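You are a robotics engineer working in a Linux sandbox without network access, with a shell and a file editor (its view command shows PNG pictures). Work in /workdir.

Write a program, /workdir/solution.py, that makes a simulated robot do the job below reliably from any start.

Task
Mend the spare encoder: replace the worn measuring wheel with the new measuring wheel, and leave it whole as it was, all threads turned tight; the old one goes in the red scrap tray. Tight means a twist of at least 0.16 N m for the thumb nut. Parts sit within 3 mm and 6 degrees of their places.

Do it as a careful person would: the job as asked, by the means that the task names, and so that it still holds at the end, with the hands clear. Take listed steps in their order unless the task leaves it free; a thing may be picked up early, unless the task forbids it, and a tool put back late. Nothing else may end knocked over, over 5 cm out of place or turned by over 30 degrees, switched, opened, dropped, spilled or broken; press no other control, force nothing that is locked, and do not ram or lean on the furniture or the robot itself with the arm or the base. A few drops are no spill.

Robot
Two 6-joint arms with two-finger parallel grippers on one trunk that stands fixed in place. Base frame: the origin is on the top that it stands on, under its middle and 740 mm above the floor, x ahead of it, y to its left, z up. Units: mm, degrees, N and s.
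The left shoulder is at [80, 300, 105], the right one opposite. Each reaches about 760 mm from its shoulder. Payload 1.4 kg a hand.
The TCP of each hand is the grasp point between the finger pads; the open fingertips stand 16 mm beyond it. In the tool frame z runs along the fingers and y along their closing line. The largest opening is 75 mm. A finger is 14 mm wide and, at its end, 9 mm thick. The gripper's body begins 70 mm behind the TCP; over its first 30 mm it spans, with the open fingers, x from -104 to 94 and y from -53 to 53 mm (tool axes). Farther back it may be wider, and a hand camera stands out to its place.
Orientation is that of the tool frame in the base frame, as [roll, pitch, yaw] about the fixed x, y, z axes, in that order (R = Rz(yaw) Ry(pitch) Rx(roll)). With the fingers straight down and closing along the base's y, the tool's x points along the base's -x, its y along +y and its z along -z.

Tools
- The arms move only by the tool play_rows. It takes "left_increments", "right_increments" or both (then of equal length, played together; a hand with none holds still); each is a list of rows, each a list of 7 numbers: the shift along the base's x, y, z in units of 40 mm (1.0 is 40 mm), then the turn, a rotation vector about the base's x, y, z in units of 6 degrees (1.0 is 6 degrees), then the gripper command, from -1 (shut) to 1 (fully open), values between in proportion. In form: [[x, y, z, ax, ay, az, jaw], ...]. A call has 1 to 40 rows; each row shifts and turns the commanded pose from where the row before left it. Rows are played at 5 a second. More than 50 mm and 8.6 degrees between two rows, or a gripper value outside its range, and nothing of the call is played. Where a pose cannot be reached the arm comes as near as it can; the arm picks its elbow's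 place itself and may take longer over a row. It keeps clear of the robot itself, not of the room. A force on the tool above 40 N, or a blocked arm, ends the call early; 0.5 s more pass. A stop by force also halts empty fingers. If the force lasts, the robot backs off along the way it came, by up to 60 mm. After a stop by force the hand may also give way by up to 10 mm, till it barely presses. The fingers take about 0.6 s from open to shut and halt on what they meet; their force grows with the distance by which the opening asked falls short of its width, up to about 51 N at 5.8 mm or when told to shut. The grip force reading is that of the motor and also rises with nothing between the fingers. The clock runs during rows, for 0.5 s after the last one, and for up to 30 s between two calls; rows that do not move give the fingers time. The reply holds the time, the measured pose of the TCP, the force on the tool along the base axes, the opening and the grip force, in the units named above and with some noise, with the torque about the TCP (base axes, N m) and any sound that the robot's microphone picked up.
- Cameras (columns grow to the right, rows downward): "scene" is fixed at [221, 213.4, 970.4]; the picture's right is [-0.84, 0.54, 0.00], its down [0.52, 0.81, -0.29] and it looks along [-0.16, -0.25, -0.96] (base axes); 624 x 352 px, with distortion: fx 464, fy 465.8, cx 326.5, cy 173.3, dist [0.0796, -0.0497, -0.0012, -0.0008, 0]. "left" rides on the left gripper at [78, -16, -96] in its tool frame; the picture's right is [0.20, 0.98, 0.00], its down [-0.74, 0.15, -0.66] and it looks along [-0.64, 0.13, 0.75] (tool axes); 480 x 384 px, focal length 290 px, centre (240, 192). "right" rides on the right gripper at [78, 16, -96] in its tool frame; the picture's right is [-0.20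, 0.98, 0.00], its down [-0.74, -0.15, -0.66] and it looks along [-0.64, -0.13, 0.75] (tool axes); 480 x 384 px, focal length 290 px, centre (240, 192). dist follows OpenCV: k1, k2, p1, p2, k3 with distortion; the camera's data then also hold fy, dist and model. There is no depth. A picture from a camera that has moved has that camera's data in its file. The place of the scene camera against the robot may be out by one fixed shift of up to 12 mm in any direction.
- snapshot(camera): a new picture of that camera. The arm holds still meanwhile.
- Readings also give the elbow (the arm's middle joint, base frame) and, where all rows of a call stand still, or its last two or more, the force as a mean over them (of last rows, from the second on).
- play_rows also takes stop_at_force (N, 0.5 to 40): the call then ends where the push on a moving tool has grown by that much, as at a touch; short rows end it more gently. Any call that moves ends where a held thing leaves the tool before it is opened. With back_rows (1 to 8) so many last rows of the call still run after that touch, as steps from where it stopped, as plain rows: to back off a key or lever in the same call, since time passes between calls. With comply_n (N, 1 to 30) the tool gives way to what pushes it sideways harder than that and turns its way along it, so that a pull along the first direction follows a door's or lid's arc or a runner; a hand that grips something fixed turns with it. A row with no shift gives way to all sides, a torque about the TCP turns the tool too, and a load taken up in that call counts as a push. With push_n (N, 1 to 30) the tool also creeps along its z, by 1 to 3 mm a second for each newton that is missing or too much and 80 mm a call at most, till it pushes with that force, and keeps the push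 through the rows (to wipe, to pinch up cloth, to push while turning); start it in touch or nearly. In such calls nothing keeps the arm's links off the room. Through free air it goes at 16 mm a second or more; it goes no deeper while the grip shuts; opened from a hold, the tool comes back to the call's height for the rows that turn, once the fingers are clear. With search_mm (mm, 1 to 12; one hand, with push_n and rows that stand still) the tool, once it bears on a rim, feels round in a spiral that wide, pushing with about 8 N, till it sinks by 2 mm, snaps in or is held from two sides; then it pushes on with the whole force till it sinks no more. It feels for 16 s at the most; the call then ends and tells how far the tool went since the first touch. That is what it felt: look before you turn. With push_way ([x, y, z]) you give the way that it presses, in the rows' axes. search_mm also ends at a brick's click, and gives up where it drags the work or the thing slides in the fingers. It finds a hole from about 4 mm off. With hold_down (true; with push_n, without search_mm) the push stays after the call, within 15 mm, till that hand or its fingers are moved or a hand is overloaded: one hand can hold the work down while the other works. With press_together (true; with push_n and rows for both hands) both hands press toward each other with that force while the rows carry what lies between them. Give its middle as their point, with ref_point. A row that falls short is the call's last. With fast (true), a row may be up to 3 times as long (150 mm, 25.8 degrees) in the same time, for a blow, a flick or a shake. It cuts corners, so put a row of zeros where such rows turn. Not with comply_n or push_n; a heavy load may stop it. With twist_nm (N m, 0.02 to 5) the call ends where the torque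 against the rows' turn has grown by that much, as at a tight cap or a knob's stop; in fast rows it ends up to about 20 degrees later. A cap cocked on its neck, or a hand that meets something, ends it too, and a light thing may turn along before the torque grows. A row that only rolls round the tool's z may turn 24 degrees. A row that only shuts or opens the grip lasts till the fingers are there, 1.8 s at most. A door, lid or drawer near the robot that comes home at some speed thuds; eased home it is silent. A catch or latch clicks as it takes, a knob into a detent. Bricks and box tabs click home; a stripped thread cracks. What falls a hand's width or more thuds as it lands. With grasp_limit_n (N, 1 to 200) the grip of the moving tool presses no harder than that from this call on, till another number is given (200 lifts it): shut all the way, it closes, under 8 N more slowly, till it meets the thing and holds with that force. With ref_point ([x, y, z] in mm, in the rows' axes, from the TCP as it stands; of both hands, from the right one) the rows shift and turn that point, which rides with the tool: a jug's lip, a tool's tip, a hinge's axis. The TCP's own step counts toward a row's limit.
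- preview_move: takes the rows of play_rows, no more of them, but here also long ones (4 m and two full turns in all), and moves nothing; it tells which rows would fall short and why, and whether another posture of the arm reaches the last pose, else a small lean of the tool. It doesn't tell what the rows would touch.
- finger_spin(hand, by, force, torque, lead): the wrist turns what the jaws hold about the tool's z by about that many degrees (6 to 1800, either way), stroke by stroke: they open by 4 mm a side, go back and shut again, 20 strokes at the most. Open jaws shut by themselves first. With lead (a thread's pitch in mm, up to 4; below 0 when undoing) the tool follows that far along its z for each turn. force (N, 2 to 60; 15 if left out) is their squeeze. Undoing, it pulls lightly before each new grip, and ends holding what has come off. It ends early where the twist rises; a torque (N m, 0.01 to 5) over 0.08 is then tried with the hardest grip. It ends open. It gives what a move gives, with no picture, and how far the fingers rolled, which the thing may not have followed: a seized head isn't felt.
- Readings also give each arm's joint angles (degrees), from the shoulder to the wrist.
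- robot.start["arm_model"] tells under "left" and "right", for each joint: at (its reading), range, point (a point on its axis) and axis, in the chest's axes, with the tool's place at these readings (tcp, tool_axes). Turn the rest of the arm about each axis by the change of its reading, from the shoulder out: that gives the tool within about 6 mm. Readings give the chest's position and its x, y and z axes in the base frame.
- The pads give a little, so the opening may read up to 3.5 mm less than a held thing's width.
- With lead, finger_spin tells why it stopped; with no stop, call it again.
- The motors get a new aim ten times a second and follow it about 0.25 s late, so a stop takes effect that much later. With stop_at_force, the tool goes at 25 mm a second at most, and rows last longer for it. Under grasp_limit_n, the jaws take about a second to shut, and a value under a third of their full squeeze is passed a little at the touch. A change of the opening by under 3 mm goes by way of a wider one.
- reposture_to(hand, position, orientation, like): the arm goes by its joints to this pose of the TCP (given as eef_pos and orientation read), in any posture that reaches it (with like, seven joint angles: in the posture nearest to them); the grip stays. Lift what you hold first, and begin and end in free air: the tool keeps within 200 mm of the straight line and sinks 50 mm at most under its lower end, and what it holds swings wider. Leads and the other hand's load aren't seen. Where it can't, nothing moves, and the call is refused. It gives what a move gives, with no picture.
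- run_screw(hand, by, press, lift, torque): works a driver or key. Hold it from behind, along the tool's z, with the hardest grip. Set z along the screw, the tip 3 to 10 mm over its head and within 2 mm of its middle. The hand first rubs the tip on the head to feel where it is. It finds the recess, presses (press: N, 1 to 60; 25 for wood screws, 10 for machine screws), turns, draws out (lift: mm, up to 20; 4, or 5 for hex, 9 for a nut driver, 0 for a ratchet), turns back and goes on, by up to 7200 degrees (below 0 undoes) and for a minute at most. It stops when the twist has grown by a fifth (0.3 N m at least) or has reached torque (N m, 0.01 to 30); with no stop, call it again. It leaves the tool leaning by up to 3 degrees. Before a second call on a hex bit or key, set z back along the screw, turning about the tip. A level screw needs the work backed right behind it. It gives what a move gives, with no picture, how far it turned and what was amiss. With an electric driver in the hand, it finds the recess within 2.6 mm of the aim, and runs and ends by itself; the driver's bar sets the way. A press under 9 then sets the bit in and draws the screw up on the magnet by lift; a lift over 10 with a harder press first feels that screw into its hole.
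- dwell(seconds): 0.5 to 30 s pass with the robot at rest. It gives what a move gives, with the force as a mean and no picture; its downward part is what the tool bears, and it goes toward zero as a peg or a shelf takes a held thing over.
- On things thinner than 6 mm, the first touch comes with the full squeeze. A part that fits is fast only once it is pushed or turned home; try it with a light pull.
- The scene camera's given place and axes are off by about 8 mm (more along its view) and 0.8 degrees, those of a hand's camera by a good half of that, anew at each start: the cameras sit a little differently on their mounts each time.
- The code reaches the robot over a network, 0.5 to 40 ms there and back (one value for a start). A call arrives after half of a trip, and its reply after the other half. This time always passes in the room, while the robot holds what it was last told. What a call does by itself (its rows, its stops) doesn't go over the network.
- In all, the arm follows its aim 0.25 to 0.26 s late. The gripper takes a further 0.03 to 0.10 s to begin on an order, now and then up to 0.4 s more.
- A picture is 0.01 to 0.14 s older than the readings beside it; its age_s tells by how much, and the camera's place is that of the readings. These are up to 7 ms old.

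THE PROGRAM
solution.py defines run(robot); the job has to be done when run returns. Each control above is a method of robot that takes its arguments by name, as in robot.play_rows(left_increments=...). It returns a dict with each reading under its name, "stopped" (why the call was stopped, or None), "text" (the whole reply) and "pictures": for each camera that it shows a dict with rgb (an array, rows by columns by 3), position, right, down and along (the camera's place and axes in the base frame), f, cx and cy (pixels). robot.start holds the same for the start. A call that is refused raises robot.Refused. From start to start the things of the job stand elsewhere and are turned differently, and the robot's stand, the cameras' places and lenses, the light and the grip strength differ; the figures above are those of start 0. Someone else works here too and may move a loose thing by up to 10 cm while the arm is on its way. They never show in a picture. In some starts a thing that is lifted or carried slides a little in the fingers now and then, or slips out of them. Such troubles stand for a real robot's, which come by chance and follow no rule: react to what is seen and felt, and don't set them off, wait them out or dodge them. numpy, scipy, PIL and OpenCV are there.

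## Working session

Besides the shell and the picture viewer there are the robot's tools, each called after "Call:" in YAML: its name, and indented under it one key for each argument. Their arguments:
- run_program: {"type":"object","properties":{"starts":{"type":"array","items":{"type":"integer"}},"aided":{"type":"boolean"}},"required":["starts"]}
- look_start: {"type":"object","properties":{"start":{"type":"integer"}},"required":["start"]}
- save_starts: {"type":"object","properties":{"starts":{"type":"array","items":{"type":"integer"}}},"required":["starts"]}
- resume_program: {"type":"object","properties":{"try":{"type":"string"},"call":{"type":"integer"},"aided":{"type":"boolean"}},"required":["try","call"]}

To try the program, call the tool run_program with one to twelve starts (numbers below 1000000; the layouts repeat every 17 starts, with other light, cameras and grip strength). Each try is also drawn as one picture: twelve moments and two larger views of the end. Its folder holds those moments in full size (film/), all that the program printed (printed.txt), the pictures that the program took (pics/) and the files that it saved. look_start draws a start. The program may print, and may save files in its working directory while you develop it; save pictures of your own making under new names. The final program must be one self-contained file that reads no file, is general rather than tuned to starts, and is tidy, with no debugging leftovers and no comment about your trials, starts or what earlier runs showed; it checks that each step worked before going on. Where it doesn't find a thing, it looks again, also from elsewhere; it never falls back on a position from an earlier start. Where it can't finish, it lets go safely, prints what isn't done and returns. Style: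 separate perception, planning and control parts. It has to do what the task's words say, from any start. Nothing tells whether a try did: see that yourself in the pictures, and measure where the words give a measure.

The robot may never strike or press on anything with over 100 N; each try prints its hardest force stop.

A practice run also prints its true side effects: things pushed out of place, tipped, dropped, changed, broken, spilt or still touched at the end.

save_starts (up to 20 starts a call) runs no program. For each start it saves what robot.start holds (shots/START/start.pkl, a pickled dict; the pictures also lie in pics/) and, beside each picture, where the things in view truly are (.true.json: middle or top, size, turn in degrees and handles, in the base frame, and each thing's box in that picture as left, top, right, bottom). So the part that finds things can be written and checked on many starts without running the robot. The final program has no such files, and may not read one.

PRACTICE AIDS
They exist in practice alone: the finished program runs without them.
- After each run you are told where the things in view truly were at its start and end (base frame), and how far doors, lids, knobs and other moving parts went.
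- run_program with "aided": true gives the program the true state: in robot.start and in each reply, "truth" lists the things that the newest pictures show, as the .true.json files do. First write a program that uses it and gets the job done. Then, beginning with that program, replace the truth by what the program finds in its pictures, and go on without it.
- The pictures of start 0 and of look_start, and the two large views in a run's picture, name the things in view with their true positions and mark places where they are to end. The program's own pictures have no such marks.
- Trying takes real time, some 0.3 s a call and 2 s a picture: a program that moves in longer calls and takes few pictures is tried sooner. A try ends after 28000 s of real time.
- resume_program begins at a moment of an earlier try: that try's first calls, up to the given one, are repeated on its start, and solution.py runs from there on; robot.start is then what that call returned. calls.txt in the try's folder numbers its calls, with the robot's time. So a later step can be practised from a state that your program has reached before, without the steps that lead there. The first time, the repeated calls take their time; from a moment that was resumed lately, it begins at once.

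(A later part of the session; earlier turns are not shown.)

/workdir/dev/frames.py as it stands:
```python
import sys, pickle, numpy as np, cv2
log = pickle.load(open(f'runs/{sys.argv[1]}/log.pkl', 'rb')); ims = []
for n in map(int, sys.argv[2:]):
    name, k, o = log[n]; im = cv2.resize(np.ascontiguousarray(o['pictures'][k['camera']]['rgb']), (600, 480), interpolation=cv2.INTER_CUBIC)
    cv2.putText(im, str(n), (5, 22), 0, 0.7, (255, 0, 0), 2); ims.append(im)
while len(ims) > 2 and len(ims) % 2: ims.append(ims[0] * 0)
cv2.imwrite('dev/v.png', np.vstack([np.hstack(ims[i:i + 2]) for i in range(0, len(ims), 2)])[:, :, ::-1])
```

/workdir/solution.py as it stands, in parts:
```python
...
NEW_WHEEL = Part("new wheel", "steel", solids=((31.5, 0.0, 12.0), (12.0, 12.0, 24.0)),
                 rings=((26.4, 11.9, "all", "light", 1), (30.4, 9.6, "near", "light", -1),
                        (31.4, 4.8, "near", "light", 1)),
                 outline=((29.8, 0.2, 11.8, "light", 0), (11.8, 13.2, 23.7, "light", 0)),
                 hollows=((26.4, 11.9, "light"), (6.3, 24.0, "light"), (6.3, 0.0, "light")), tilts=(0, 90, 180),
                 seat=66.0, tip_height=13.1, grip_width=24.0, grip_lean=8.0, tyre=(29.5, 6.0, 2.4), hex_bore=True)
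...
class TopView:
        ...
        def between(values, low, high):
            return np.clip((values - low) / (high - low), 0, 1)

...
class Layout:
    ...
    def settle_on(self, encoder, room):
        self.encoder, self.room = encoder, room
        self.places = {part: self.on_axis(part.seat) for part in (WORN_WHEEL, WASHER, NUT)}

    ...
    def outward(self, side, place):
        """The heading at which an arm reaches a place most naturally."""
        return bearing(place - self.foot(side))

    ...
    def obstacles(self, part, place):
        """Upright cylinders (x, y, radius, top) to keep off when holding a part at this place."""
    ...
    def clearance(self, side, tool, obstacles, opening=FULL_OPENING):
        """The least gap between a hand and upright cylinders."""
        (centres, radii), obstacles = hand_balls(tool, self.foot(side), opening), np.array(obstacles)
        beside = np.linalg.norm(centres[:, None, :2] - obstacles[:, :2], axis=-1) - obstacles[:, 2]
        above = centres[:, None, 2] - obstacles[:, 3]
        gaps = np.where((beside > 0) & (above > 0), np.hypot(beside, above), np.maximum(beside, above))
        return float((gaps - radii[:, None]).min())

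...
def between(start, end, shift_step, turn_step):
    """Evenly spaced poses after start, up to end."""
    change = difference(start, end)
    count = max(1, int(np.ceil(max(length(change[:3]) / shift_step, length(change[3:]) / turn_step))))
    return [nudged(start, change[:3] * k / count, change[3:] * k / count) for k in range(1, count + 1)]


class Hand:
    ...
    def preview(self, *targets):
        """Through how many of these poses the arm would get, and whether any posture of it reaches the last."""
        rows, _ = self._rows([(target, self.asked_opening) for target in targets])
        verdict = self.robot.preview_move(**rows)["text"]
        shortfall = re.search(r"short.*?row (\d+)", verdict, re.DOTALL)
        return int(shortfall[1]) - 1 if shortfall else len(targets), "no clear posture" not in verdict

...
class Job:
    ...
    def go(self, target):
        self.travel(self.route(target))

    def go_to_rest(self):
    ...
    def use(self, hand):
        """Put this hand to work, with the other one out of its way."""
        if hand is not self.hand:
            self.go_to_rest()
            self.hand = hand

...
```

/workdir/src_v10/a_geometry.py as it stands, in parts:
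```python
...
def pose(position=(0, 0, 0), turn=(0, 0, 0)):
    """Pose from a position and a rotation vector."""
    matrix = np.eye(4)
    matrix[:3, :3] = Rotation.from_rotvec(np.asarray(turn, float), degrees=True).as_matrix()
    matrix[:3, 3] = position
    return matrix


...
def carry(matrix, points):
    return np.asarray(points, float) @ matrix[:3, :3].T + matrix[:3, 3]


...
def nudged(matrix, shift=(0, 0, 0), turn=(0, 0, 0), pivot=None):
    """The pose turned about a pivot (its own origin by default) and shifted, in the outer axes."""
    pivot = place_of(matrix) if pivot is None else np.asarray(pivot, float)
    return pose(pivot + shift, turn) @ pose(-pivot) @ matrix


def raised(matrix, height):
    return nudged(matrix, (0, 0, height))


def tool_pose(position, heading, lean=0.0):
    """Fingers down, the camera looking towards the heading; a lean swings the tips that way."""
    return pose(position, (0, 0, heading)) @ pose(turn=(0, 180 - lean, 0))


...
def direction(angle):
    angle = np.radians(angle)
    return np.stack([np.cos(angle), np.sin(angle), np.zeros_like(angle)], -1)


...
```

View /workdir/runs/063_start434/film.png

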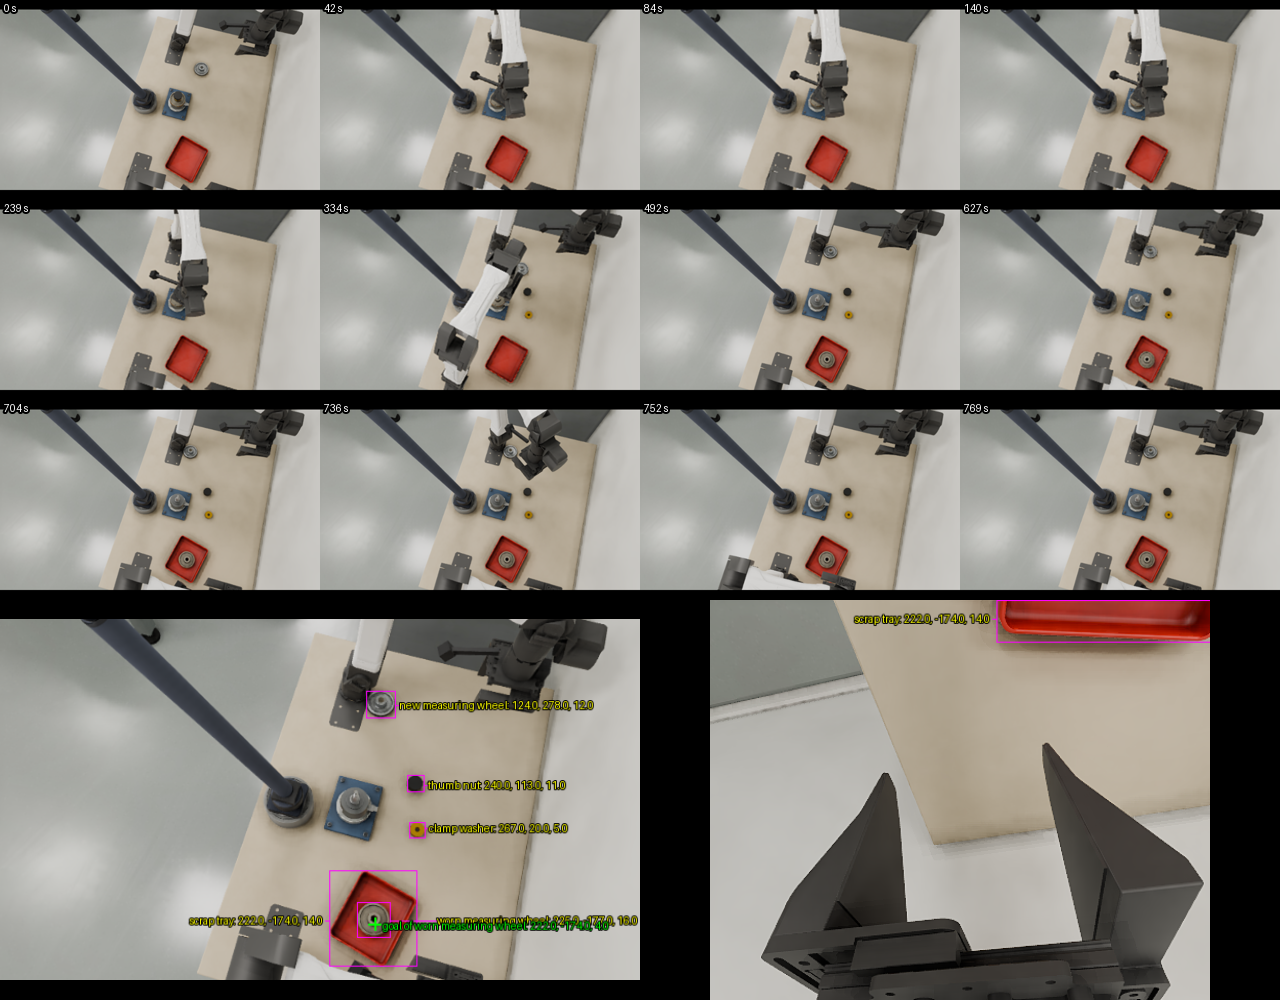

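```bash
cd /workdir && python3 dev/frames.py 063_start434 215 444 482 680 696 677; cat dev/resume421.py dev/pulltest.py
```

```text
def _job(robot):
    now = robot.start; robot.start = {'left_eef_pos': [300.6, 295.6, 143.7], 'left_orientation': [-179.5, -2.0, -179.9], 'left_elbow': [102.0, 300.0, 365.8], 'right_eef_pos': [301.0, -296.0, 126.1], 'right_orientation': [179.6, -2.2, 179.9], 'right_elbow': [103.3, -300.7, 368.9], 'arm_model': {'left': {'point': [[60.0, 300.0, -40.9]]}, 'right': {'point': [[60.0, -300.0, -40.9]]}}}
    job = Job(robot); layout, hand = job.layout, job.hand
    layout.origin = np.array([5.,16.,0.]); layout.encoder = np.array([[1.0, 0.0, 0.0, 135.0], [0.0, 1.0, 0.0, 45.0], [0.0, 0.0, 1.0, 0.0], [0.0, 0.0, 0.0, 1.0]])
    hand.reply = now; hand.command = hand.reading; hand.asked_opening = 2
    hand.error = np.array([-5.8,1.1,-1.7,-2.2,-3.6,0.2]); hand.error_bearing = -74.0
    print('Now', now['text'], place_of(hand.tool))
    way = job.route(nudged(hand.rest, layout.origin))
    for tool in way:
        out = place_of(tool) - layout.foot('left')
        print('Way', place_of(tool), 'r', round(length(out[:2])), 'swing', round(bearing(out)), 'roll', round(wrapped(heading_of(tool) - bearing(out))), 'lean', round(lean_of(tool)), 'gap', round(layout.clearance('left', tool, [layout.trunk_cylinder()])))
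    for target in way[:9]:
        hitch = hand.move(target, speed=60); t = hand.reply['text']
        print('Step', place_of(hand.tool), hand.read('joint angles'), hand.read('elbow'), t.split('leant on something')[1][:14] if 'leant' in t else '', hitch or '')
        robot.snapshot(camera='scene')
def _job(robot):
    job = Job(robot); job.survey(); layout = job.layout; job.visit_encoder()
    def truth(): return [(x['centre'], x['tilt']) for x in robot.snapshot(camera='left')['truth'] if x['name'].startswith('new')]
    for k in range(2):
        try:
            before = layout.places[NEW_WHEEL] - layout.origin; way = layout.way_out(NEW_WHEEL, layout.places[NEW_WHEEL])
            done = job.pull_clear(NEW_WHEEL)
            print('Pulled', done, before, way, layout.places[NEW_WHEEL] - layout.origin, truth())
        except Retry as reason: print('Failed', reason); job.withdraw()
    job.go_to_rest()
```

View /workdir/dev/v.png

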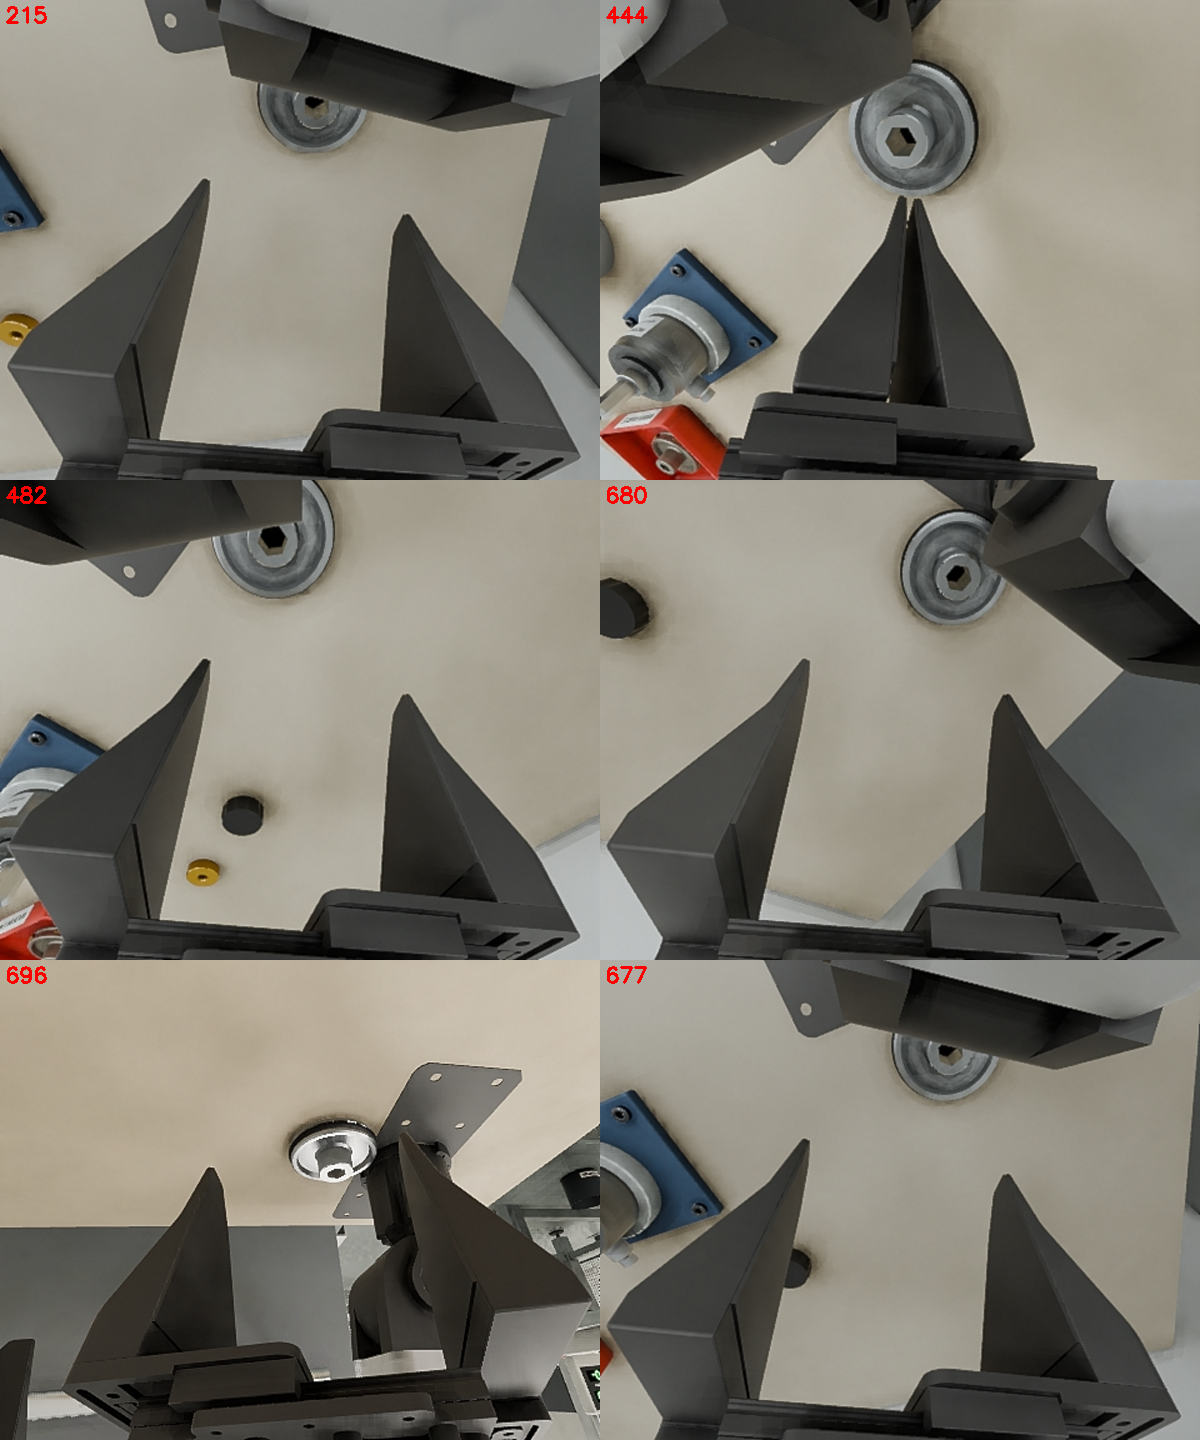

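```bash
cd /workdir && cat > dev/footmap.py <<'E'

# practice only: which poses reach a wheel that lies by the left foot
def _job(robot):
    import pickle
    job = Job(robot); lay = job.layout
    lay.settle_on(pose((130, 30, 0)), None); lay.places = {}
    out = []
    for hand in job.hands:
        job.use(hand); hand.asked_opening = 2
        near = tool_pose((200, 250, 90), lay.outward('left', np.array([147., 272, 0])), 0) if hand.side == 'left' else tool_pose((170, 170, 80), lay.outward('right', np.array([147., 272, 0])), 30)
        job.go(near)
        for spot in ((147, 272, 12),):
            spot = np.array(spot, float); natural = lay.outward(hand.side, spot)
            for tilt, toward in [(0, 0)] + list(product((15, 30, 45), range(0, 360, 45))):
                if hand.side == 'left' and toward not in (135, 180, 225) and tilt: continue
                if hand.side == 'right' and toward not in (0, 45, 90) and tilt: continue
                row = ''
                for turn in range(-105, 106, 30):
                    tool = pose(turn=tilt * direction(natural + toward - 90)) @ tool_pose((0, 0, 0), natural + turn)
                    corners = carry(tool, list(product((-7, 7), (-10, 10), (16,))))
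                    w = np.exp(-(corners[:, 2] - corners[:, 2].min()) / 0.5); tip = (corners * w[:, None]).sum(0) / w.sum()
                    tool = nudged(tool, spot - tip)
                    n, ok = hand.preview(*between(hand.tool, raised(tool, 40), 40, 15), tool)
                    full = len(between(hand.tool, raised(tool, 40), 40, 15)) + 1
                    gap = lay.clearance(hand.side, tool, lay.obstacles(NEW_WHEEL, spot), 2)
                    row += f" {'OK' if n == full else 'o.' if ok else '--'}{gap:4.0f}"
                print('Map', hand.side, spot, 'tilt', tilt, 'toward', toward, row)
    job.go_to_rest()
E
dev/build.sh; cat dev/footmap.py >> solution.py; sed -n 60,110p src/a_geometry.py
```

```text
2082 solution.py


def nudged(matrix, shift=(0, 0, 0), turn=(0, 0, 0), pivot=None):
    """The pose turned about a pivot (its own origin by default) and shifted, in the outer axes."""
    pivot = place_of(matrix) if pivot is None else np.asarray(pivot, float)
    return pose(pivot + shift, turn) @ pose(-pivot) @ matrix


def raised(matrix, height):
    return nudged(matrix, (0, 0, height))


def tool_pose(position, heading, lean=0.0):
    """Fingers down, the camera looking towards the heading; a lean swings the tips that way."""
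    return pose(position, (0, 0, heading)) @ pose(turn=(0, 180 - lean, 0))


def bearing(vector):
    return float(np.degrees(np.arctan2(vector[1], vector[0])))


def direction(angle):
    angle = np.radians(angle)
    return np.stack([np.cos(angle), np.sin(angle), np.zeros_like(angle)], -1)


def heading_of(tool):
    return wrapped(bearing(tool[:3, 1]) - 90)


def lean_of(tool):
    return float(np.degrees(np.arctan2(tool[:3, 2] @ direction(heading_of(tool)), -tool[2, 2])))


def tilt_of(matrix):
    return float(np.degrees(np.arccos(np.clip(matrix[2, 2], -1, 1))))


def is_upright(matrix):
    return tilt_of(matrix) < 7


def wrapped(angle, period=360.0):
    return (angle + period / 2) % period - period / 2


def length(vector):
    return float(np.linalg.norm(vector))
```

Call:
run_program:
  starts: [434]
  aided: true

```text
start 434: the program ran to its end; ended at 20 s after 168 calls; force stops 0; side effects: none; picture: runs/065_start434/film.png
truly, at the start (base frame, mm): new measuring wheel middle [191.0, 211.0, 12.0], turned -37.0 degrees; clamp washer middle [130.0, 30.0, 95.0], turned -90.0 degrees; thumb nut middle [130.0, 30.0, 111.0], turned -90.0 degrees; worn measuring wheel middle [130.0, 30.0, 78.0], turned -90.0 degrees; red scrap tray top [222.0, -174.0, 4.0], turned -104.0 degrees; scrap tray middle [222.0, -174.0, 14.0], turned -104.0 degrees
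truly, at the end (base frame, mm): new measuring wheel middle [191.0, 211.0, 12.0], turned -37.0 degrees; clamp washer middle [130.0, 30.0, 95.0], turned -90.0 degrees; thumb nut middle [130.0, 30.0, 111.0], turned -90.0 degrees; worn measuring wheel middle [130.0, 30.0, 78.0], turned -90.0 degrees; red scrap tray top [222.0, -174.0, 4.0], turned -104.0 degrees; scrap tray middle [222.0, -174.0, 14.0], turned -104.0 degrees
Map left [147. 272.  12.] tilt 0 toward 0  -- -25 --  -8 -- -28 -- -58 -- -58 -- -28 --  -8 -- -25
Map left [147. 272.  12.] tilt 15 toward 135  -- -10 --   7 -- -28 -- -43 OK -46 OK  -8 --   1 -- -18
Map left [147. 272.  12.] tilt 15 toward 180  --  -7 --   8 -- -17 -- -39 -- -39 OK -17 --   8 --  -7
Map left [147. 272.  12.] tilt 15 toward 225  -- -18 --   1 OK  -8 -- -46 -- -43 OK -28 --   7 -- -10
Map left [147. 272.  12.] tilt 30 toward 135  --  12 OK  12 -- -11 -- -21 OK -15 OK  18 OK  16 --  -2
Map left [147. 272.  12.] tilt 30 toward 180  OK  14 OK  14 OK  11 -- -11 OK -11 OK  11 OK  14 OK  14
Map left [147. 272.  12.] tilt 30 toward 225  --  -2 OK  16 OK  18 -- -15 -- -21 OK -11 OK  12 OK  16
Map left [147. 272.  12.] tilt 45 toward 135  --  17 OK  15 OK  17 OK  12 OK  18 OK  20 o.  19 --  15
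Map left [147. 272.  12.] tilt 45 toward 180  o.  18 o.  18 OK  19 OK  22 OK  22 OK  19 o.  18 o.  18
Map left [147. 272.  12.] tilt 45 toward 225  --  15 o.  19 OK  20 OK  18 OK  12 OK  17 OK  15 OK  19
Map right [147. 272.  12.] tilt 0 toward 0  -- -58 -- -56 -- -15 -- -13 -- -28 -- -59 -- -63 -- -67
Map right [147. 272.  12.] tilt 15 toward 0  -- -56 -- -38 --  -1 -- -22 -- -25 -- -58 -- -55 -- -58
Map right [147. 272.  12.] tilt 15 toward 45  -- -43 -- -37 --   3 --  -3 -- -20 -- -48 -- -47 -- -51
Map right [147. 272.  12.] tilt 15 toward 90  -- -40 -- -39 --  -7 --   3 -- -10 -- -47 -- -46 -- -46
Map right [147. 272.  12.] tilt 30 toward 0  -- -46 -- -12 --  -0 -- -15 -- -35 -- -55 -- -52 -- -32
Map right [147. 272.  12.] tilt 30 toward 45  -- -18 --  -5 --  17 --  15 --  -6 -- -27 -- -23 -- -24
Map right [147. 272.  12.] tilt 30 toward 90  -- -10 -- -10 --  14 --  15 --  14 -- -15 -- -17 -- -23
Map right [147. 272.  12.] tilt 45 toward 0  OK -17 OK -12 OK  -4 --  -6 -- -25 -- -28 -- -35 -- -10
Map right [147. 272.  12.] tilt 45 toward 45  o.  16 --  20 --  20 --  19 --  16 --   6 --   8 --  10
Map right [147. 272.  12.] tilt 45 toward 90  --  24 --  21 --  18 --  19 --  18 --  20 --  18 --  14
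```

```bash
cd /workdir; ls; ls src dev; wc -l src/*.py; cat dev/build.sh
```

```text
__pycache__
dev
final_v1.py
final_v2.py
final_v3.py
pics
runs
shots
solution.py
src
src_v1
src_v10
src_v2
src_v3
src_v4
src_v5
src_v6
src_v7
src_v8
src_v9
start0
dev:
X0.pkl
X1.pkl
__pycache__
askew.py
at.py
ba.py
ba2.py
ba3.py
binj.sh
bnook.sh
breach.sh
breakaway.py
build.sh
bwheel.sh
cams.pkl
dbg.sh
drops.py
e70.py
e71.py
e72.py
e73.py
e74.py
e80.py
e81.py
e82.py
e90.py
e91.py
e92.py
ed.py
feel.py
fing.pkl
fing.py
footmap.py
frames.py
geo.py
inject.py
kin.py
lean.py
lib.py
load.py
lying_058_start408.pkl
lying_058_start409.pkl
lying_058_start410.pkl
lying_058_start424.pkl
m.py
m0.png
m1.png
m2.png
margin.py
mk_spindle.py
mont.py
nook.py
nookdrop.py
nookprev.py
perch.py
pulltest.py
reach.py
replay.py
resume421.py
resume421b.py
seek.py
sol058.py
spindle.pkl
spindle2.pkl
t1.py
t10.py
t11.py
t12.py
t2.py
t20.py
t21.py
t22.py
t23.py
t24.py
t25.py
t3.py
t30.py
t31.py
t32.py
t33.py
t34.py
t35.py
t4.py
t40.py
t41.py
t42.py
t43.py
t44.py
t45.py
t5.py
t50.py
t51.py
t52.py
t53.py
t54.py
t55.py
t56.py
t6.py
t60.py
t7.py
t70.py
t71.py
t72.py
t73.py
t8.py
t80.py
t81.py
t82.py
t83.py
t84.py
t9.py
t90.py
t91.py
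t92.py
tail.py
unused.py
v.png
v1.png
v2.png
vis.py
washers.pkl
wheeldrop.py
z.py

src:
a_geometry.py
b_edges.py
c_models.py
d_table.py
e_planning.py
f_control.py
z_job.py
   107 src/a_geometry.py
   241 src/b_edges.py
   311 src/c_models.py
   108 src/d_table.py
   357 src/e_planning.py
   297 src/f_control.py
   623 src/z_job.py
  2044 total
#!/bin/bash
# build.sh [final]
cd /workdir
if [ "$1" = final ]; then cat src/[a-z]_*.py | grep -v "# DEBUG" > solution.py; else cat src/[a-z]_*.py dev/tail.py > solution.py; fi
python3 -m py_compile solution.py && wc -l solution.py
```

```bash
cd /workdir; cp final_v3.py solution.py; cat src/a_geometry.py src/e_planning.py
```

```text
"""Replace the measuring wheel of the spare encoder.

The arms' readings are only roughly true, so every close move is aimed by the hand's own camera:
models of the fingers, the encoder and the loose parts are fitted to the edges in its pictures.

Parts: geometry, perception, planning, control, the job.  Units: mm, degrees, N, N m.
"""
import re
from dataclasses import dataclass, replace
from itertools import chain, product

import cv2
import numpy as np
from scipy.ndimage import map_coordinates
from scipy.spatial.transform import Rotation


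class Trouble(Exception):
    """A step did not work and cannot be put right."""


class Retry(Exception):
    """A step did not work, but may when begun anew."""


# =====================================================================================
# Geometry: poses are 4 x 4 matrices
# =====================================================================================

def pose(position=(0, 0, 0), turn=(0, 0, 0)):
    """Pose from a position and a rotation vector."""
    matrix = np.eye(4)
    matrix[:3, :3] = Rotation.from_rotvec(np.asarray(turn, float), degrees=True).as_matrix()
    matrix[:3, 3] = position
    return matrix


def pose_from_axes(position, x, y, z):
    matrix = pose(position)
    matrix[:3, :3] = Rotation.from_matrix(np.array([x, y, z], float).T).as_matrix()
    return matrix


def inverse(matrix):
    return np.linalg.inv(matrix)


def carry(matrix, points):
    return np.asarray(points, float) @ matrix[:3, :3].T + matrix[:3, 3]


def place_of(matrix):
    return matrix[:3, 3].copy()


def difference(start, end):
    """Shift and rotation vector, both in the outer axes, that lead from one pose to another."""
    turn = Rotation.from_matrix(end[:3, :3] @ start[:3, :3].T).as_rotvec(degrees=True)
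    return np.r_[end[:3, 3] - start[:3, 3], turn]


def nudged(matrix, shift=(0, 0, 0), turn=(0, 0, 0), pivot=None):
    """The pose turned about a pivot (its own origin by default) and shifted, in the outer axes."""
    pivot = place_of(matrix) if pivot is None else np.asarray(pivot, float)
    return pose(pivot + shift, turn) @ pose(-pivot) @ matrix


def raised(matrix, height):
    return nudged(matrix, (0, 0, height))


def tool_pose(position, heading, lean=0.0):
    """Fingers down, the camera looking towards the heading; a lean swings the tips that way."""
    return pose(position, (0, 0, heading)) @ pose(turn=(0, 180 - lean, 0))


def bearing(vector):
    return float(np.degrees(np.arctan2(vector[1], vector[0])))


def direction(angle):
    angle = np.radians(angle)
    return np.stack([np.cos(angle), np.sin(angle), np.zeros_like(angle)], -1)


def heading_of(tool):
    return wrapped(bearing(tool[:3, 1]) - 90)


def lean_of(tool):
    return float(np.degrees(np.arctan2(tool[:3, 2] @ direction(heading_of(tool)), -tool[2, 2])))


def tilt_of(matrix):
    return float(np.degrees(np.arccos(np.clip(matrix[2, 2], -1, 1))))


def is_upright(matrix):
    return tilt_of(matrix) < 7


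def wrapped(angle, period=360.0):
    return (angle + period / 2) % period - period / 2


def length(vector):
    return float(np.linalg.norm(vector))


# =====================================================================================
# Planning: grips, routes and places to lay things down
# =====================================================================================

FULL_OPENING, SHUT = 75.0, 0.0
LOW_TRAVEL = 45.0                       # least height of the fingertips or the load on the way
LEAST_GAP, TRAVEL_GAP, AMPLE_GAP = -15.0, 8.0, 20.0     # as the generous balls below measure them
MOST_POSES = 35                         # in a route, which has to fit into one preview
MOST_LEAN = 45.0
OTHER_LEANS = (-10.0, 22.0, 38.0)       # for places near an arm's foot, far from it, or beside something tall
PULL, HOOK_RADIUS, HOOK_OPENING = 35.0, 23.0, 2.0   # for drawing a part out of a corner, a wheel by its disc
TABLE_BACK = -55.0                      # the edge of the top that the robot stands on
PACES = ((1, 1), (0.4, 1), (2.5, 1), (1, 0.3), (1, 3), (0.4, 3), (2.5, 0.3))    # of swing and roll: early under 1

# Balls (x, y, z, radius) that fill a finger, y counted from its pad, and one half of the gripper, camera and wrist.
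FINGER_BALLS = [(0, 3, 8, 8), (-4, -1, -18, 12), (-25, -1, -25, 10), (-2, 8, -36, 10), (-30, -4, -50, 25)]
GRIPPER_BALLS = [(-80, 28, -90, 25), (-52, 0, -90, 25), (-25, 28, -90, 25),
                 (-45, 0, -150, 35), (-45, 0, -240, 60), (78, 12, -96, 22)]
WRIST, MOTOR_OFFSET, MOTOR_RADIUS = (-45, 0, -165), 55.0, 45.0      # this motor does not roll with the gripper
BODY_CORNERS = list(product((-104, 94), (-53, 53), (-70,)))


def opening_for(width):
    return min(width + 16, FULL_OPENING)


def lowest_tip(tool, opening=0.0):
    return carry(tool, list(product((-7, 7), (-opening / 2, opening / 2), (FINGER_REACH,))))[:, 2].min()


def pads_at(height, lean):
    """The tool's pose, at heading 0, with the middle of its pads at this height over the origin."""
    return tool_pose((0, 0, height), 0, lean) @ pose((0, 0, -PAD_MIDDLE))


def stance_for(part, lean):
    """The tool's pose, at heading 0, for holding an upright part whose underside is at the origin."""
    return pads_at(part.tip_height - lowest_tip(pads_at(0, lean)), lean)


def stance_with(hold):
    """The tool's pose, at heading 0, that keeps a held part upright at the origin."""
    return pose(turn=(0, 0, -heading_of(inverse(hold)))) @ inverse(hold)


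def tool_at(place, heading, stance):
    return pose(place, (0, 0, heading)) @ stance


def square_heading(heading, flat):
    """The nearest heading at which the pads lie parallel to a hexagon with a flat facing this way."""
    return heading + wrapped(flat - 90 - heading, 60)


def upright_grips(part, place, natural, flat=None):
    """(cost, tool) for taking an upright part.  A wheel sits best with the pads parallel to a flat of its bore."""
    for lean, turn in product((part.grip_lean, *OTHER_LEANS), range(-120, 121, 15)):
        heading = turn + (natural if flat is None else square_heading(natural, flat))
        askew = 0 if flat is None else abs(square_heading(heading, flat) - heading)
        cost = 0 if lean == part.grip_lean else max(11, 0.35 * lean)
        yield cost + 0.3 * askew, tool_at(place, heading, stance_for(part, lean))


def tumbled_grips(part, found):
    """(cost, tool) for taking a part that has any pose, so that it can be turned the right way up."""
    width, tilt, (_, foot, top) = part.width_when(found), tilt_of(found), max(part.solids)
    across = direction(bearing(found[:3, 2]) + 90) @ found[:3, :3]
    level = found @ pose(turn=(0, 0, bearing(across) - 90))         # the same pose with its y level
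    floor = part.lowest(found)
    for lean in part.grip_lean + np.arange(-185, 175, 5.0):
        if abs(abs(lean) - tilt) > MOST_LEAN or tilt < 45 < abs(lean):
            continue
        stance = stance_for(part, lean) if tilt < 45 else pads_at((foot + top) / 2, lean)
        to_turn = abs(wrapped(lean, 180) if part.either_way_up else lean)
        cost = 0.4 * max(0, to_turn - (10 if part.either_way_up else part.tipping_angle)) + 4 * (lean != part.grip_lean)
        for roll in range(0, 360, 15):
            tool = level @ pose(turn=(0, 0, roll)) @ stance
            tool = raised(tool, max(0, floor + 1.3 - lowest_tip(tool, width)))
            slope, sway = 180 - tilt_of(tool), abs(np.degrees(np.arcsin(tool[2, 1])))
            if slope <= MOST_LEAN and sway < 12:
                yield cost + 0.1 * slope + 0.4 * sway, tool


def hook_poses(spot, natural):
    """(cost, tool) with the shut fingertips just over a spot.  A sideways sway takes them farthest into a corner."""
    for lean, sway, turn in product((8.0, *OTHER_LEANS), (0, -20, 20), range(-105, 106, 15)):
        tool = tool_pose((0, 0, 0), natural + turn, lean) @ pose(turn=(sway, 0, 0))
        tips = np.r_[carry(tool, (0, 0, FINGER_REACH))[:2], lowest_tip(tool) - 1]
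        yield 0.25 * abs(lean) + 0.2 * abs(sway), nudged(tool, spot - tips)


def viewing_poses(part, place, natural):
    """(cost, tool) from which the camera has the whole of a part in sight."""
    for lean, setback, turn in product((0, -10, 22), (0, 30), range(-105, 106, 15)):
        tool = tool_pose(place, natural + turn, lean) @ pose((setback, 0, -30 - 2.8 * part.radius))
        yield 0.4 * abs(lean) + 0.2 * setback, tool


def lay_down_poses(part, hold, place, natural):
    """(cost, tool) for laying down what is held, as nearly upright as the hand can turn it."""
    upright = stance_with(hold)
    wanted = wrapped(lean_of(upright), 180) if part.either_way_up else lean_of(upright)
    for lean in {float(np.clip(wanted, -limit, limit)) for limit in (MOST_LEAN, 40, 35, 25, 10)}:
        attitude = nudged(upright, turn=(0, lean_of(upright) - lean, 0)) @ hold
        stance = part.set_on(np.zeros(3), attitude) @ inverse(hold)
        for turn in range(-105, 106, 15):
            yield 0.5 * abs(wanted - lean), tool_at(place, natural + turn, stance)


def hand_balls(tool, foot, opening=FULL_OPENING):
    """The centres and radii of balls that fill the hand of an arm with this foot."""
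    half = np.vstack([np.add(FINGER_BALLS, (0, opening / 2, 0, 0)), GRIPPER_BALLS])
    balls, wrist, axis = np.vstack([half, half * [1, -1, 1, 1]]), carry(tool, WRIST), tool[:3, 2]
    outward = np.cross(axis, np.cross(direction(bearing(wrist - foot)), axis))
    motor = wrist + MOTOR_OFFSET * outward / length(outward)
    return np.vstack([carry(tool, balls[:, :3]), motor]), np.r_[balls[:, 3], MOTOR_RADIUS]


def extent_of(tool, foot):
    """How far the hand stands out ahead and to its side of the origin."""
    centres, radii = hand_balls(tool, foot)
    return (centres[:, :2] * [1, np.sign(tool[1, 3])] + radii[:, None]).max(0)


class Layout:
    """What is known about where things are, in the frame in which the encoder was first seen."""

    def __init__(self, feet, rest_extent):
        self.feet, self.origin = feet, np.zeros(3)      # the arms' feet in the base frame, and that frame's place
        self.bounds = rest_extent + (30, 50)            # the room is known to be free only as far as the hands rest
        self.encoder, self.room = None, None
        self.places = {}
        self.ruled_out = []                             # places where a thing was sought in vain
        self.tumbled = set()                            # parts that may not be upright
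        self.laid = set()                               # parts that lie where a hand has set them down
        self.failed_grips = []

    def settle_on(self, encoder, room):
        self.encoder, self.room = encoder, room
        self.places = {part: self.on_axis(part.seat) for part in (WORN_WHEEL, WASHER, NUT)}

    def foot(self, side):
        return self.feet[side] + self.origin

    def outward(self, side, place):
        """The heading at which an arm reaches a place most naturally."""
        return bearing(place - self.foot(side))

    def on_axis(self, height):
        return place_of(self.encoder) + [0, 0, height]

    def from_axis(self, places):
        return np.linalg.norm(np.asarray(places)[..., :2] - self.encoder[:2, 3], axis=-1)

    @property
    def shaft_flat(self):
        return bearing(self.encoder[:3, 1])

    def on_spindle(self, part):
        return part in self.places and self.from_axis(self.places[part]) < 6

    def seated(self, part):
        return self.on_spindle(part) and self.places[part][2] < part.seat + 3

    def in_tray(self, part):
        return length((self.places[part] - self.places[TRAY])[:2]) < TRAY.radius - part.radius + 5

    @property
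    def stack(self):
        """The parts on the spindle with their heights, the lowest first."""
        return sorted(((part, place[2]) for part, place in self.places.items() if self.on_spindle(part)),
                      key=lambda pair: pair[1])

    def likelihood(self, thing, fixtures_show):
        """How much a patch of the thing's colour counts in each cell of a top view: little by the robot's fixtures."""
        def distance(place):
            return np.linalg.norm(cells - place[:2], axis=-1)

        cells = TopView.GRID
        offsets = cells - self.origin[:2]
        on_table = (np.abs(offsets) < self.bounds - 45).all(-1) & (offsets[..., 0] > TABLE_BACK + 5)
        weight = 1.0 * on_table * (self.from_axis(cells) > 40)
        if fixtures_show:
            weight *= np.interp(distance(self.origin), (45, 70), (0, 1))
            weight *= np.interp(offsets[..., 0], (-45, -20), (0.5, 1))
        for foot in map(self.foot, self.feet):
            beyond = np.linalg.norm(np.maximum(np.abs(cells - foot[:2]) - FOOT_PLATE_HALF, 0), axis=-1)
            weight *= np.interp(beyond, (0, 22), (0.33 if fixtures_show else 0.5, 1)) * (distance(foot) > 55)
        if thing is not TRAY:
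            for place in self.ruled_out:
                weight *= distance(place) > 20
            for other, place in self.places.items():
                weight *= other in (TRAY, thing) or distance(place) > max(other.radius, 20)
        return weight

    def fixtures(self):
        """(pose, solids) of what stands on the table for good."""
        return [(self.encoder, encoder_solids(self.stack)), (pose(self.origin), TRUNK_SOLIDS),
                *((pose(self.foot(side)), FOOT_SOLIDS) for side in self.feet)]

    def encoder_cylinders(self):
        return [(*self.encoder[:2, 3], radius, top) for radius, _, top in encoder_solids(self.stack)]

    def trunk_cylinder(self):
        return (*self.origin[:2], 40, 1000)

    def obstacles(self, part, place):
        """Upright cylinders (x, y, radius, top) to keep off when holding a part at this place."""
        rows = [self.trunk_cylinder(), (*self.encoder[:2, 3], PLATE_HALF[1], PLATE_TOP), *self.encoder_cylinders()]
        rows += [(*carry(self.encoder, (*screw, 0))[:2], 10, PLATE_TOP + 3) for screw in PLATE_SCREWS]
        rows += [(*carry(self.encoder, (way * (GLAND_REACH - 10), 0, 0))[:2], 10, GLAND_TOP) for way in (-1, 1)]
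        for side in self.feet:
            x, y, _ = self.foot(side)
            end = y - np.sign(y) * (FOOT_PLATE_HALF[1] - 12)
            rows += [(x, y, 60, 160), (x, y - 65 * np.sign(y), 38, 70), (x - 22, end, 14, 70), (x + 22, end, 14, 70)]
        rows += [(*spot[:2], thing.radius, spot[2] + thing.height) for thing, spot in self.places.items()
                 if thing is not part and length((spot - place)[:2]) > thing.radius + 10]
        return rows

    def clearance(self, side, tool, obstacles, opening=FULL_OPENING):
        """The least gap between a hand and upright cylinders."""
        (centres, radii), obstacles = hand_balls(tool, self.foot(side), opening), np.array(obstacles)
        beside = np.linalg.norm(centres[:, None, :2] - obstacles[:, :2], axis=-1) - obstacles[:, 2]
        above = centres[:, None, 2] - obstacles[:, 3]
        gaps = np.where((beside > 0) & (above > 0), np.hypot(beside, above), np.maximum(beside, above))
        return float((gaps - radii[:, None]).min())

    def overreach(self, side, tool):
        """The shift by which a hand stands outside the free room."""
        ahead, aside = np.maximum(extent_of(nudged(tool, -self.origin), self.feet[side]) - self.bounds, 0)
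        return np.array([ahead, aside * np.sign(tool[1, 3]), 0])

    def ranked(self, side, part, place, opening, options):
        """Those of the (cost, tool) options for a part at this place that are safe, the best first."""
        natural, obstacles, merits = self.outward(side, place), self.obstacles(part, place), []
        for cost, tool in options:
            roll = abs(wrapped(heading_of(tool) - natural))
            too_low = carry(tool, BODY_CORNERS)[:, 2].min() < min(place[2], 0) + 4
            if roll > 110 or too_low or self.overreach(side, tool).any():
                continue
            gap = min(self.clearance(side, tool, obstacles, opening), AMPLE_GAP)
            inward = -np.degrees(np.arcsin(tool[:3, 2] @ direction(natural)))      # the wrist hardly bends that way
            misses = (difference(tool, failed) for failed in self.failed_grips)
            cost += 12 * sum(length(miss[:3]) < 30 and length(miss[3:]) < 25 for miss in misses)
            if gap > LEAST_GAP:
                merits.append((gap - cost - 0.05 * roll - max(0, inward - 10), tool))
        return [tool for _, tool in sorted(merits, key=lambda entry: -entry[0])]

    def grips(self, side, part, found, flat=None, like=None):
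        """Tool poses for taking a part that has this pose; those turned like the given one are preferred."""
        place = part.footing(found)
        natural = self.outward(side, place)
        if is_upright(found):
            options = upright_grips(part, place_of(found), natural, flat)
        else:
            options = tumbled_grips(part, found)
        if like is not None:
            options = ((cost + 0.15 * max(0, length(difference(like, tool)[3:]) - 35), tool) for cost, tool in options)
        return self.ranked(side, part, place, opening_for(part.width_when(found)), options)

    def viewpoints(self, side, part):
        place = self.places[part]
        return self.ranked(side, part, place, FULL_OPENING, viewing_poses(part, place, self.outward(side, place)))

    def hindered(self, part):
        """Whether several grips have failed where a part lies."""
        return sum(length((place_of(grip) - self.places[part])[:2]) < 30 for grip in self.failed_grips) > 1

    def way_out(self, part, place):
        """The level direction in which a part gets farthest from all that stands round it."""
        def room(way):
            spots = place[:2] + np.outer((0.3, 0.6, 1.0), PULL * way[:2])
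            gaps = np.linalg.norm(spots[:, None] - obstacles[:, :2], axis=-1) - obstacles[:, 2]
            return np.minimum(gaps.min(1), spots[:, 0] - self.origin[0] - TABLE_BACK).sum() + 15 * way[0]

        obstacles, inward = np.array(self.obstacles(part, place)), self.places[TRAY] - place
        if length(inward[:2]) < TRAY.radius + 10:
            return direction(bearing(inward))
        return max(direction(np.arange(0.0, 360, 15)), key=room)

    def hooks(self, side, part, found):
        """Tool poses for dragging a part that has this pose: an upright wheel by its disc, all else by its top."""
        place = part.footing(found)
        if part.hex_bore and is_upright(found):
            spot = place + HOOK_RADIUS * self.way_out(part, place) + [0, 0, part.solids[0][2]]
        else:
            spot = 2 * part.middle(found) - place
        return self.ranked(side, part, place, HOOK_OPENING, hook_poses(spot, self.outward(side, place)))

    def put_downs(self, side, part, hold, opening, place):
        """Tool poses for laying a held part down at this place."""
        return self.ranked(side, part, place, opening, lay_down_poses(part, hold, place, self.outward(side, place)))

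    def safe_height(self, place, hang):
        """Height at which a TCP with something hanging this far below it passes over a place."""
        if self.encoder is None:
            return hang + NUT.seat + NUT.height + 12
        top = max(top for _, _, top in encoder_solids(self.stack))
        return hang + float(np.interp(self.from_axis(place), (75, 145), (top + 12, LOW_TRAVEL)))

    def passable(self, side, tool, hang):
        """The pose drawn back, put aside and raised as far as it takes to pass everything."""
        tool = nudged(tool, -self.overreach(side, tool))
        while self.clearance(side, tool, [self.trunk_cylinder()]) < TRAVEL_GAP:
            tool = nudged(tool, 4 * direction(bearing(carry(tool, WRIST) - self.origin)))
        tool = raised(tool, max(0, self.safe_height(place_of(tool), hang) - tool[2, 3]))
        while self.encoder is not None and self.clearance(side, tool, self.encoder_cylinders()) < TRAVEL_GAP:
            tool = raised(tool, 8)
        return tool

    def routes(self, side, start, target, hang):
        """Ways up from the start, round the arm's foot and down to the target, the most direct first."""
        def polar(tool):
            out, heading = place_of(tool) - foot, heading_of(tool)
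            lean = difference(pose(), inverse(tool_pose((0, 0, 0), heading)) @ tool)[3:]
            return np.r_[length(out[:2]), bearing(out), wrapped(heading - bearing(out)), tool[2, 3], lean]

        foot = self.foot(side)
        first, last = polar(start), polar(target)
        count = min(30, 2 + int(max(length(place_of(target) - place_of(start)) / 25, abs(last[2] - first[2]) / 15,
                                    length(last[4:] - first[4:]) / 15)))
        lean_paces = (4 if start[2, 3] > target[2, 3] else 0.25, 0)     # low down the wrist is freest
        for lean_pace, (swing_pace, roll_pace) in product(lean_paces, PACES):
            poses = []
            for share in np.linspace(0, 1, count):
                paces = np.array([1, swing_pace, roll_pace, 1, *[lean_pace] * 3])
                radius, swing, roll, height, *lean = first + (last - first) * share ** paces
                tool = tool_pose(foot + radius * direction(swing) + [0, 0, height], swing + roll) @ pose(turn=lean)
                poses.append(self.passable(side, tool, hang))
            yield self.filled_in(side, poses, hang) + [target]

    def filled_in(self, side, poses, hang):
        """The poses with more put into their widest gaps, so that the way cuts no corner."""
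        poses = list(poses)
        while len(poses) < MOST_POSES:
            gaps = np.linalg.norm(np.diff([place_of(tool) for tool in poses], axis=0), axis=1)
            widest = int(gaps.argmax())
            if gaps[widest] < 30:
                break
            half = difference(*poses[widest:widest + 2]) / 2
            poses.insert(widest + 1, self.passable(side, nudged(poses[widest], half[:3], half[3:]), hang))
        return poses

    def parking_place(self, *sides):
        """A bare place out in front of the robot, not far from the encoder, that these arms reach."""
        cells = TopView.GRID
        reaches = np.array([np.linalg.norm(cells - self.foot(side)[:2], axis=-1) for side in sides])
        room = np.min([self.room] + [np.linalg.norm(cells - spot[:2], axis=-1) - 1.4 * thing.radius
                                     for thing, spot in self.places.items()], axis=0)
        usable = (reaches.min(0) > 210) & (reaches.max(0) < 450) & (self.from_axis(cells) > 135) & (room > 35)
        usable &= (cells[..., 0] > self.origin[0] + 170) & (cells[..., 0] < self.origin[0] + self.bounds[0] - 160)
        if not usable.any():
            raise Trouble("there is no room to lay a part down")
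        merit = np.where(usable, 3 * np.minimum(room, 65) - self.from_axis(cells) - 0.3 * reaches.max(0), -np.inf)
        return np.r_[cells[np.unravel_index(merit.argmax(), merit.shape)], 0.0]
```

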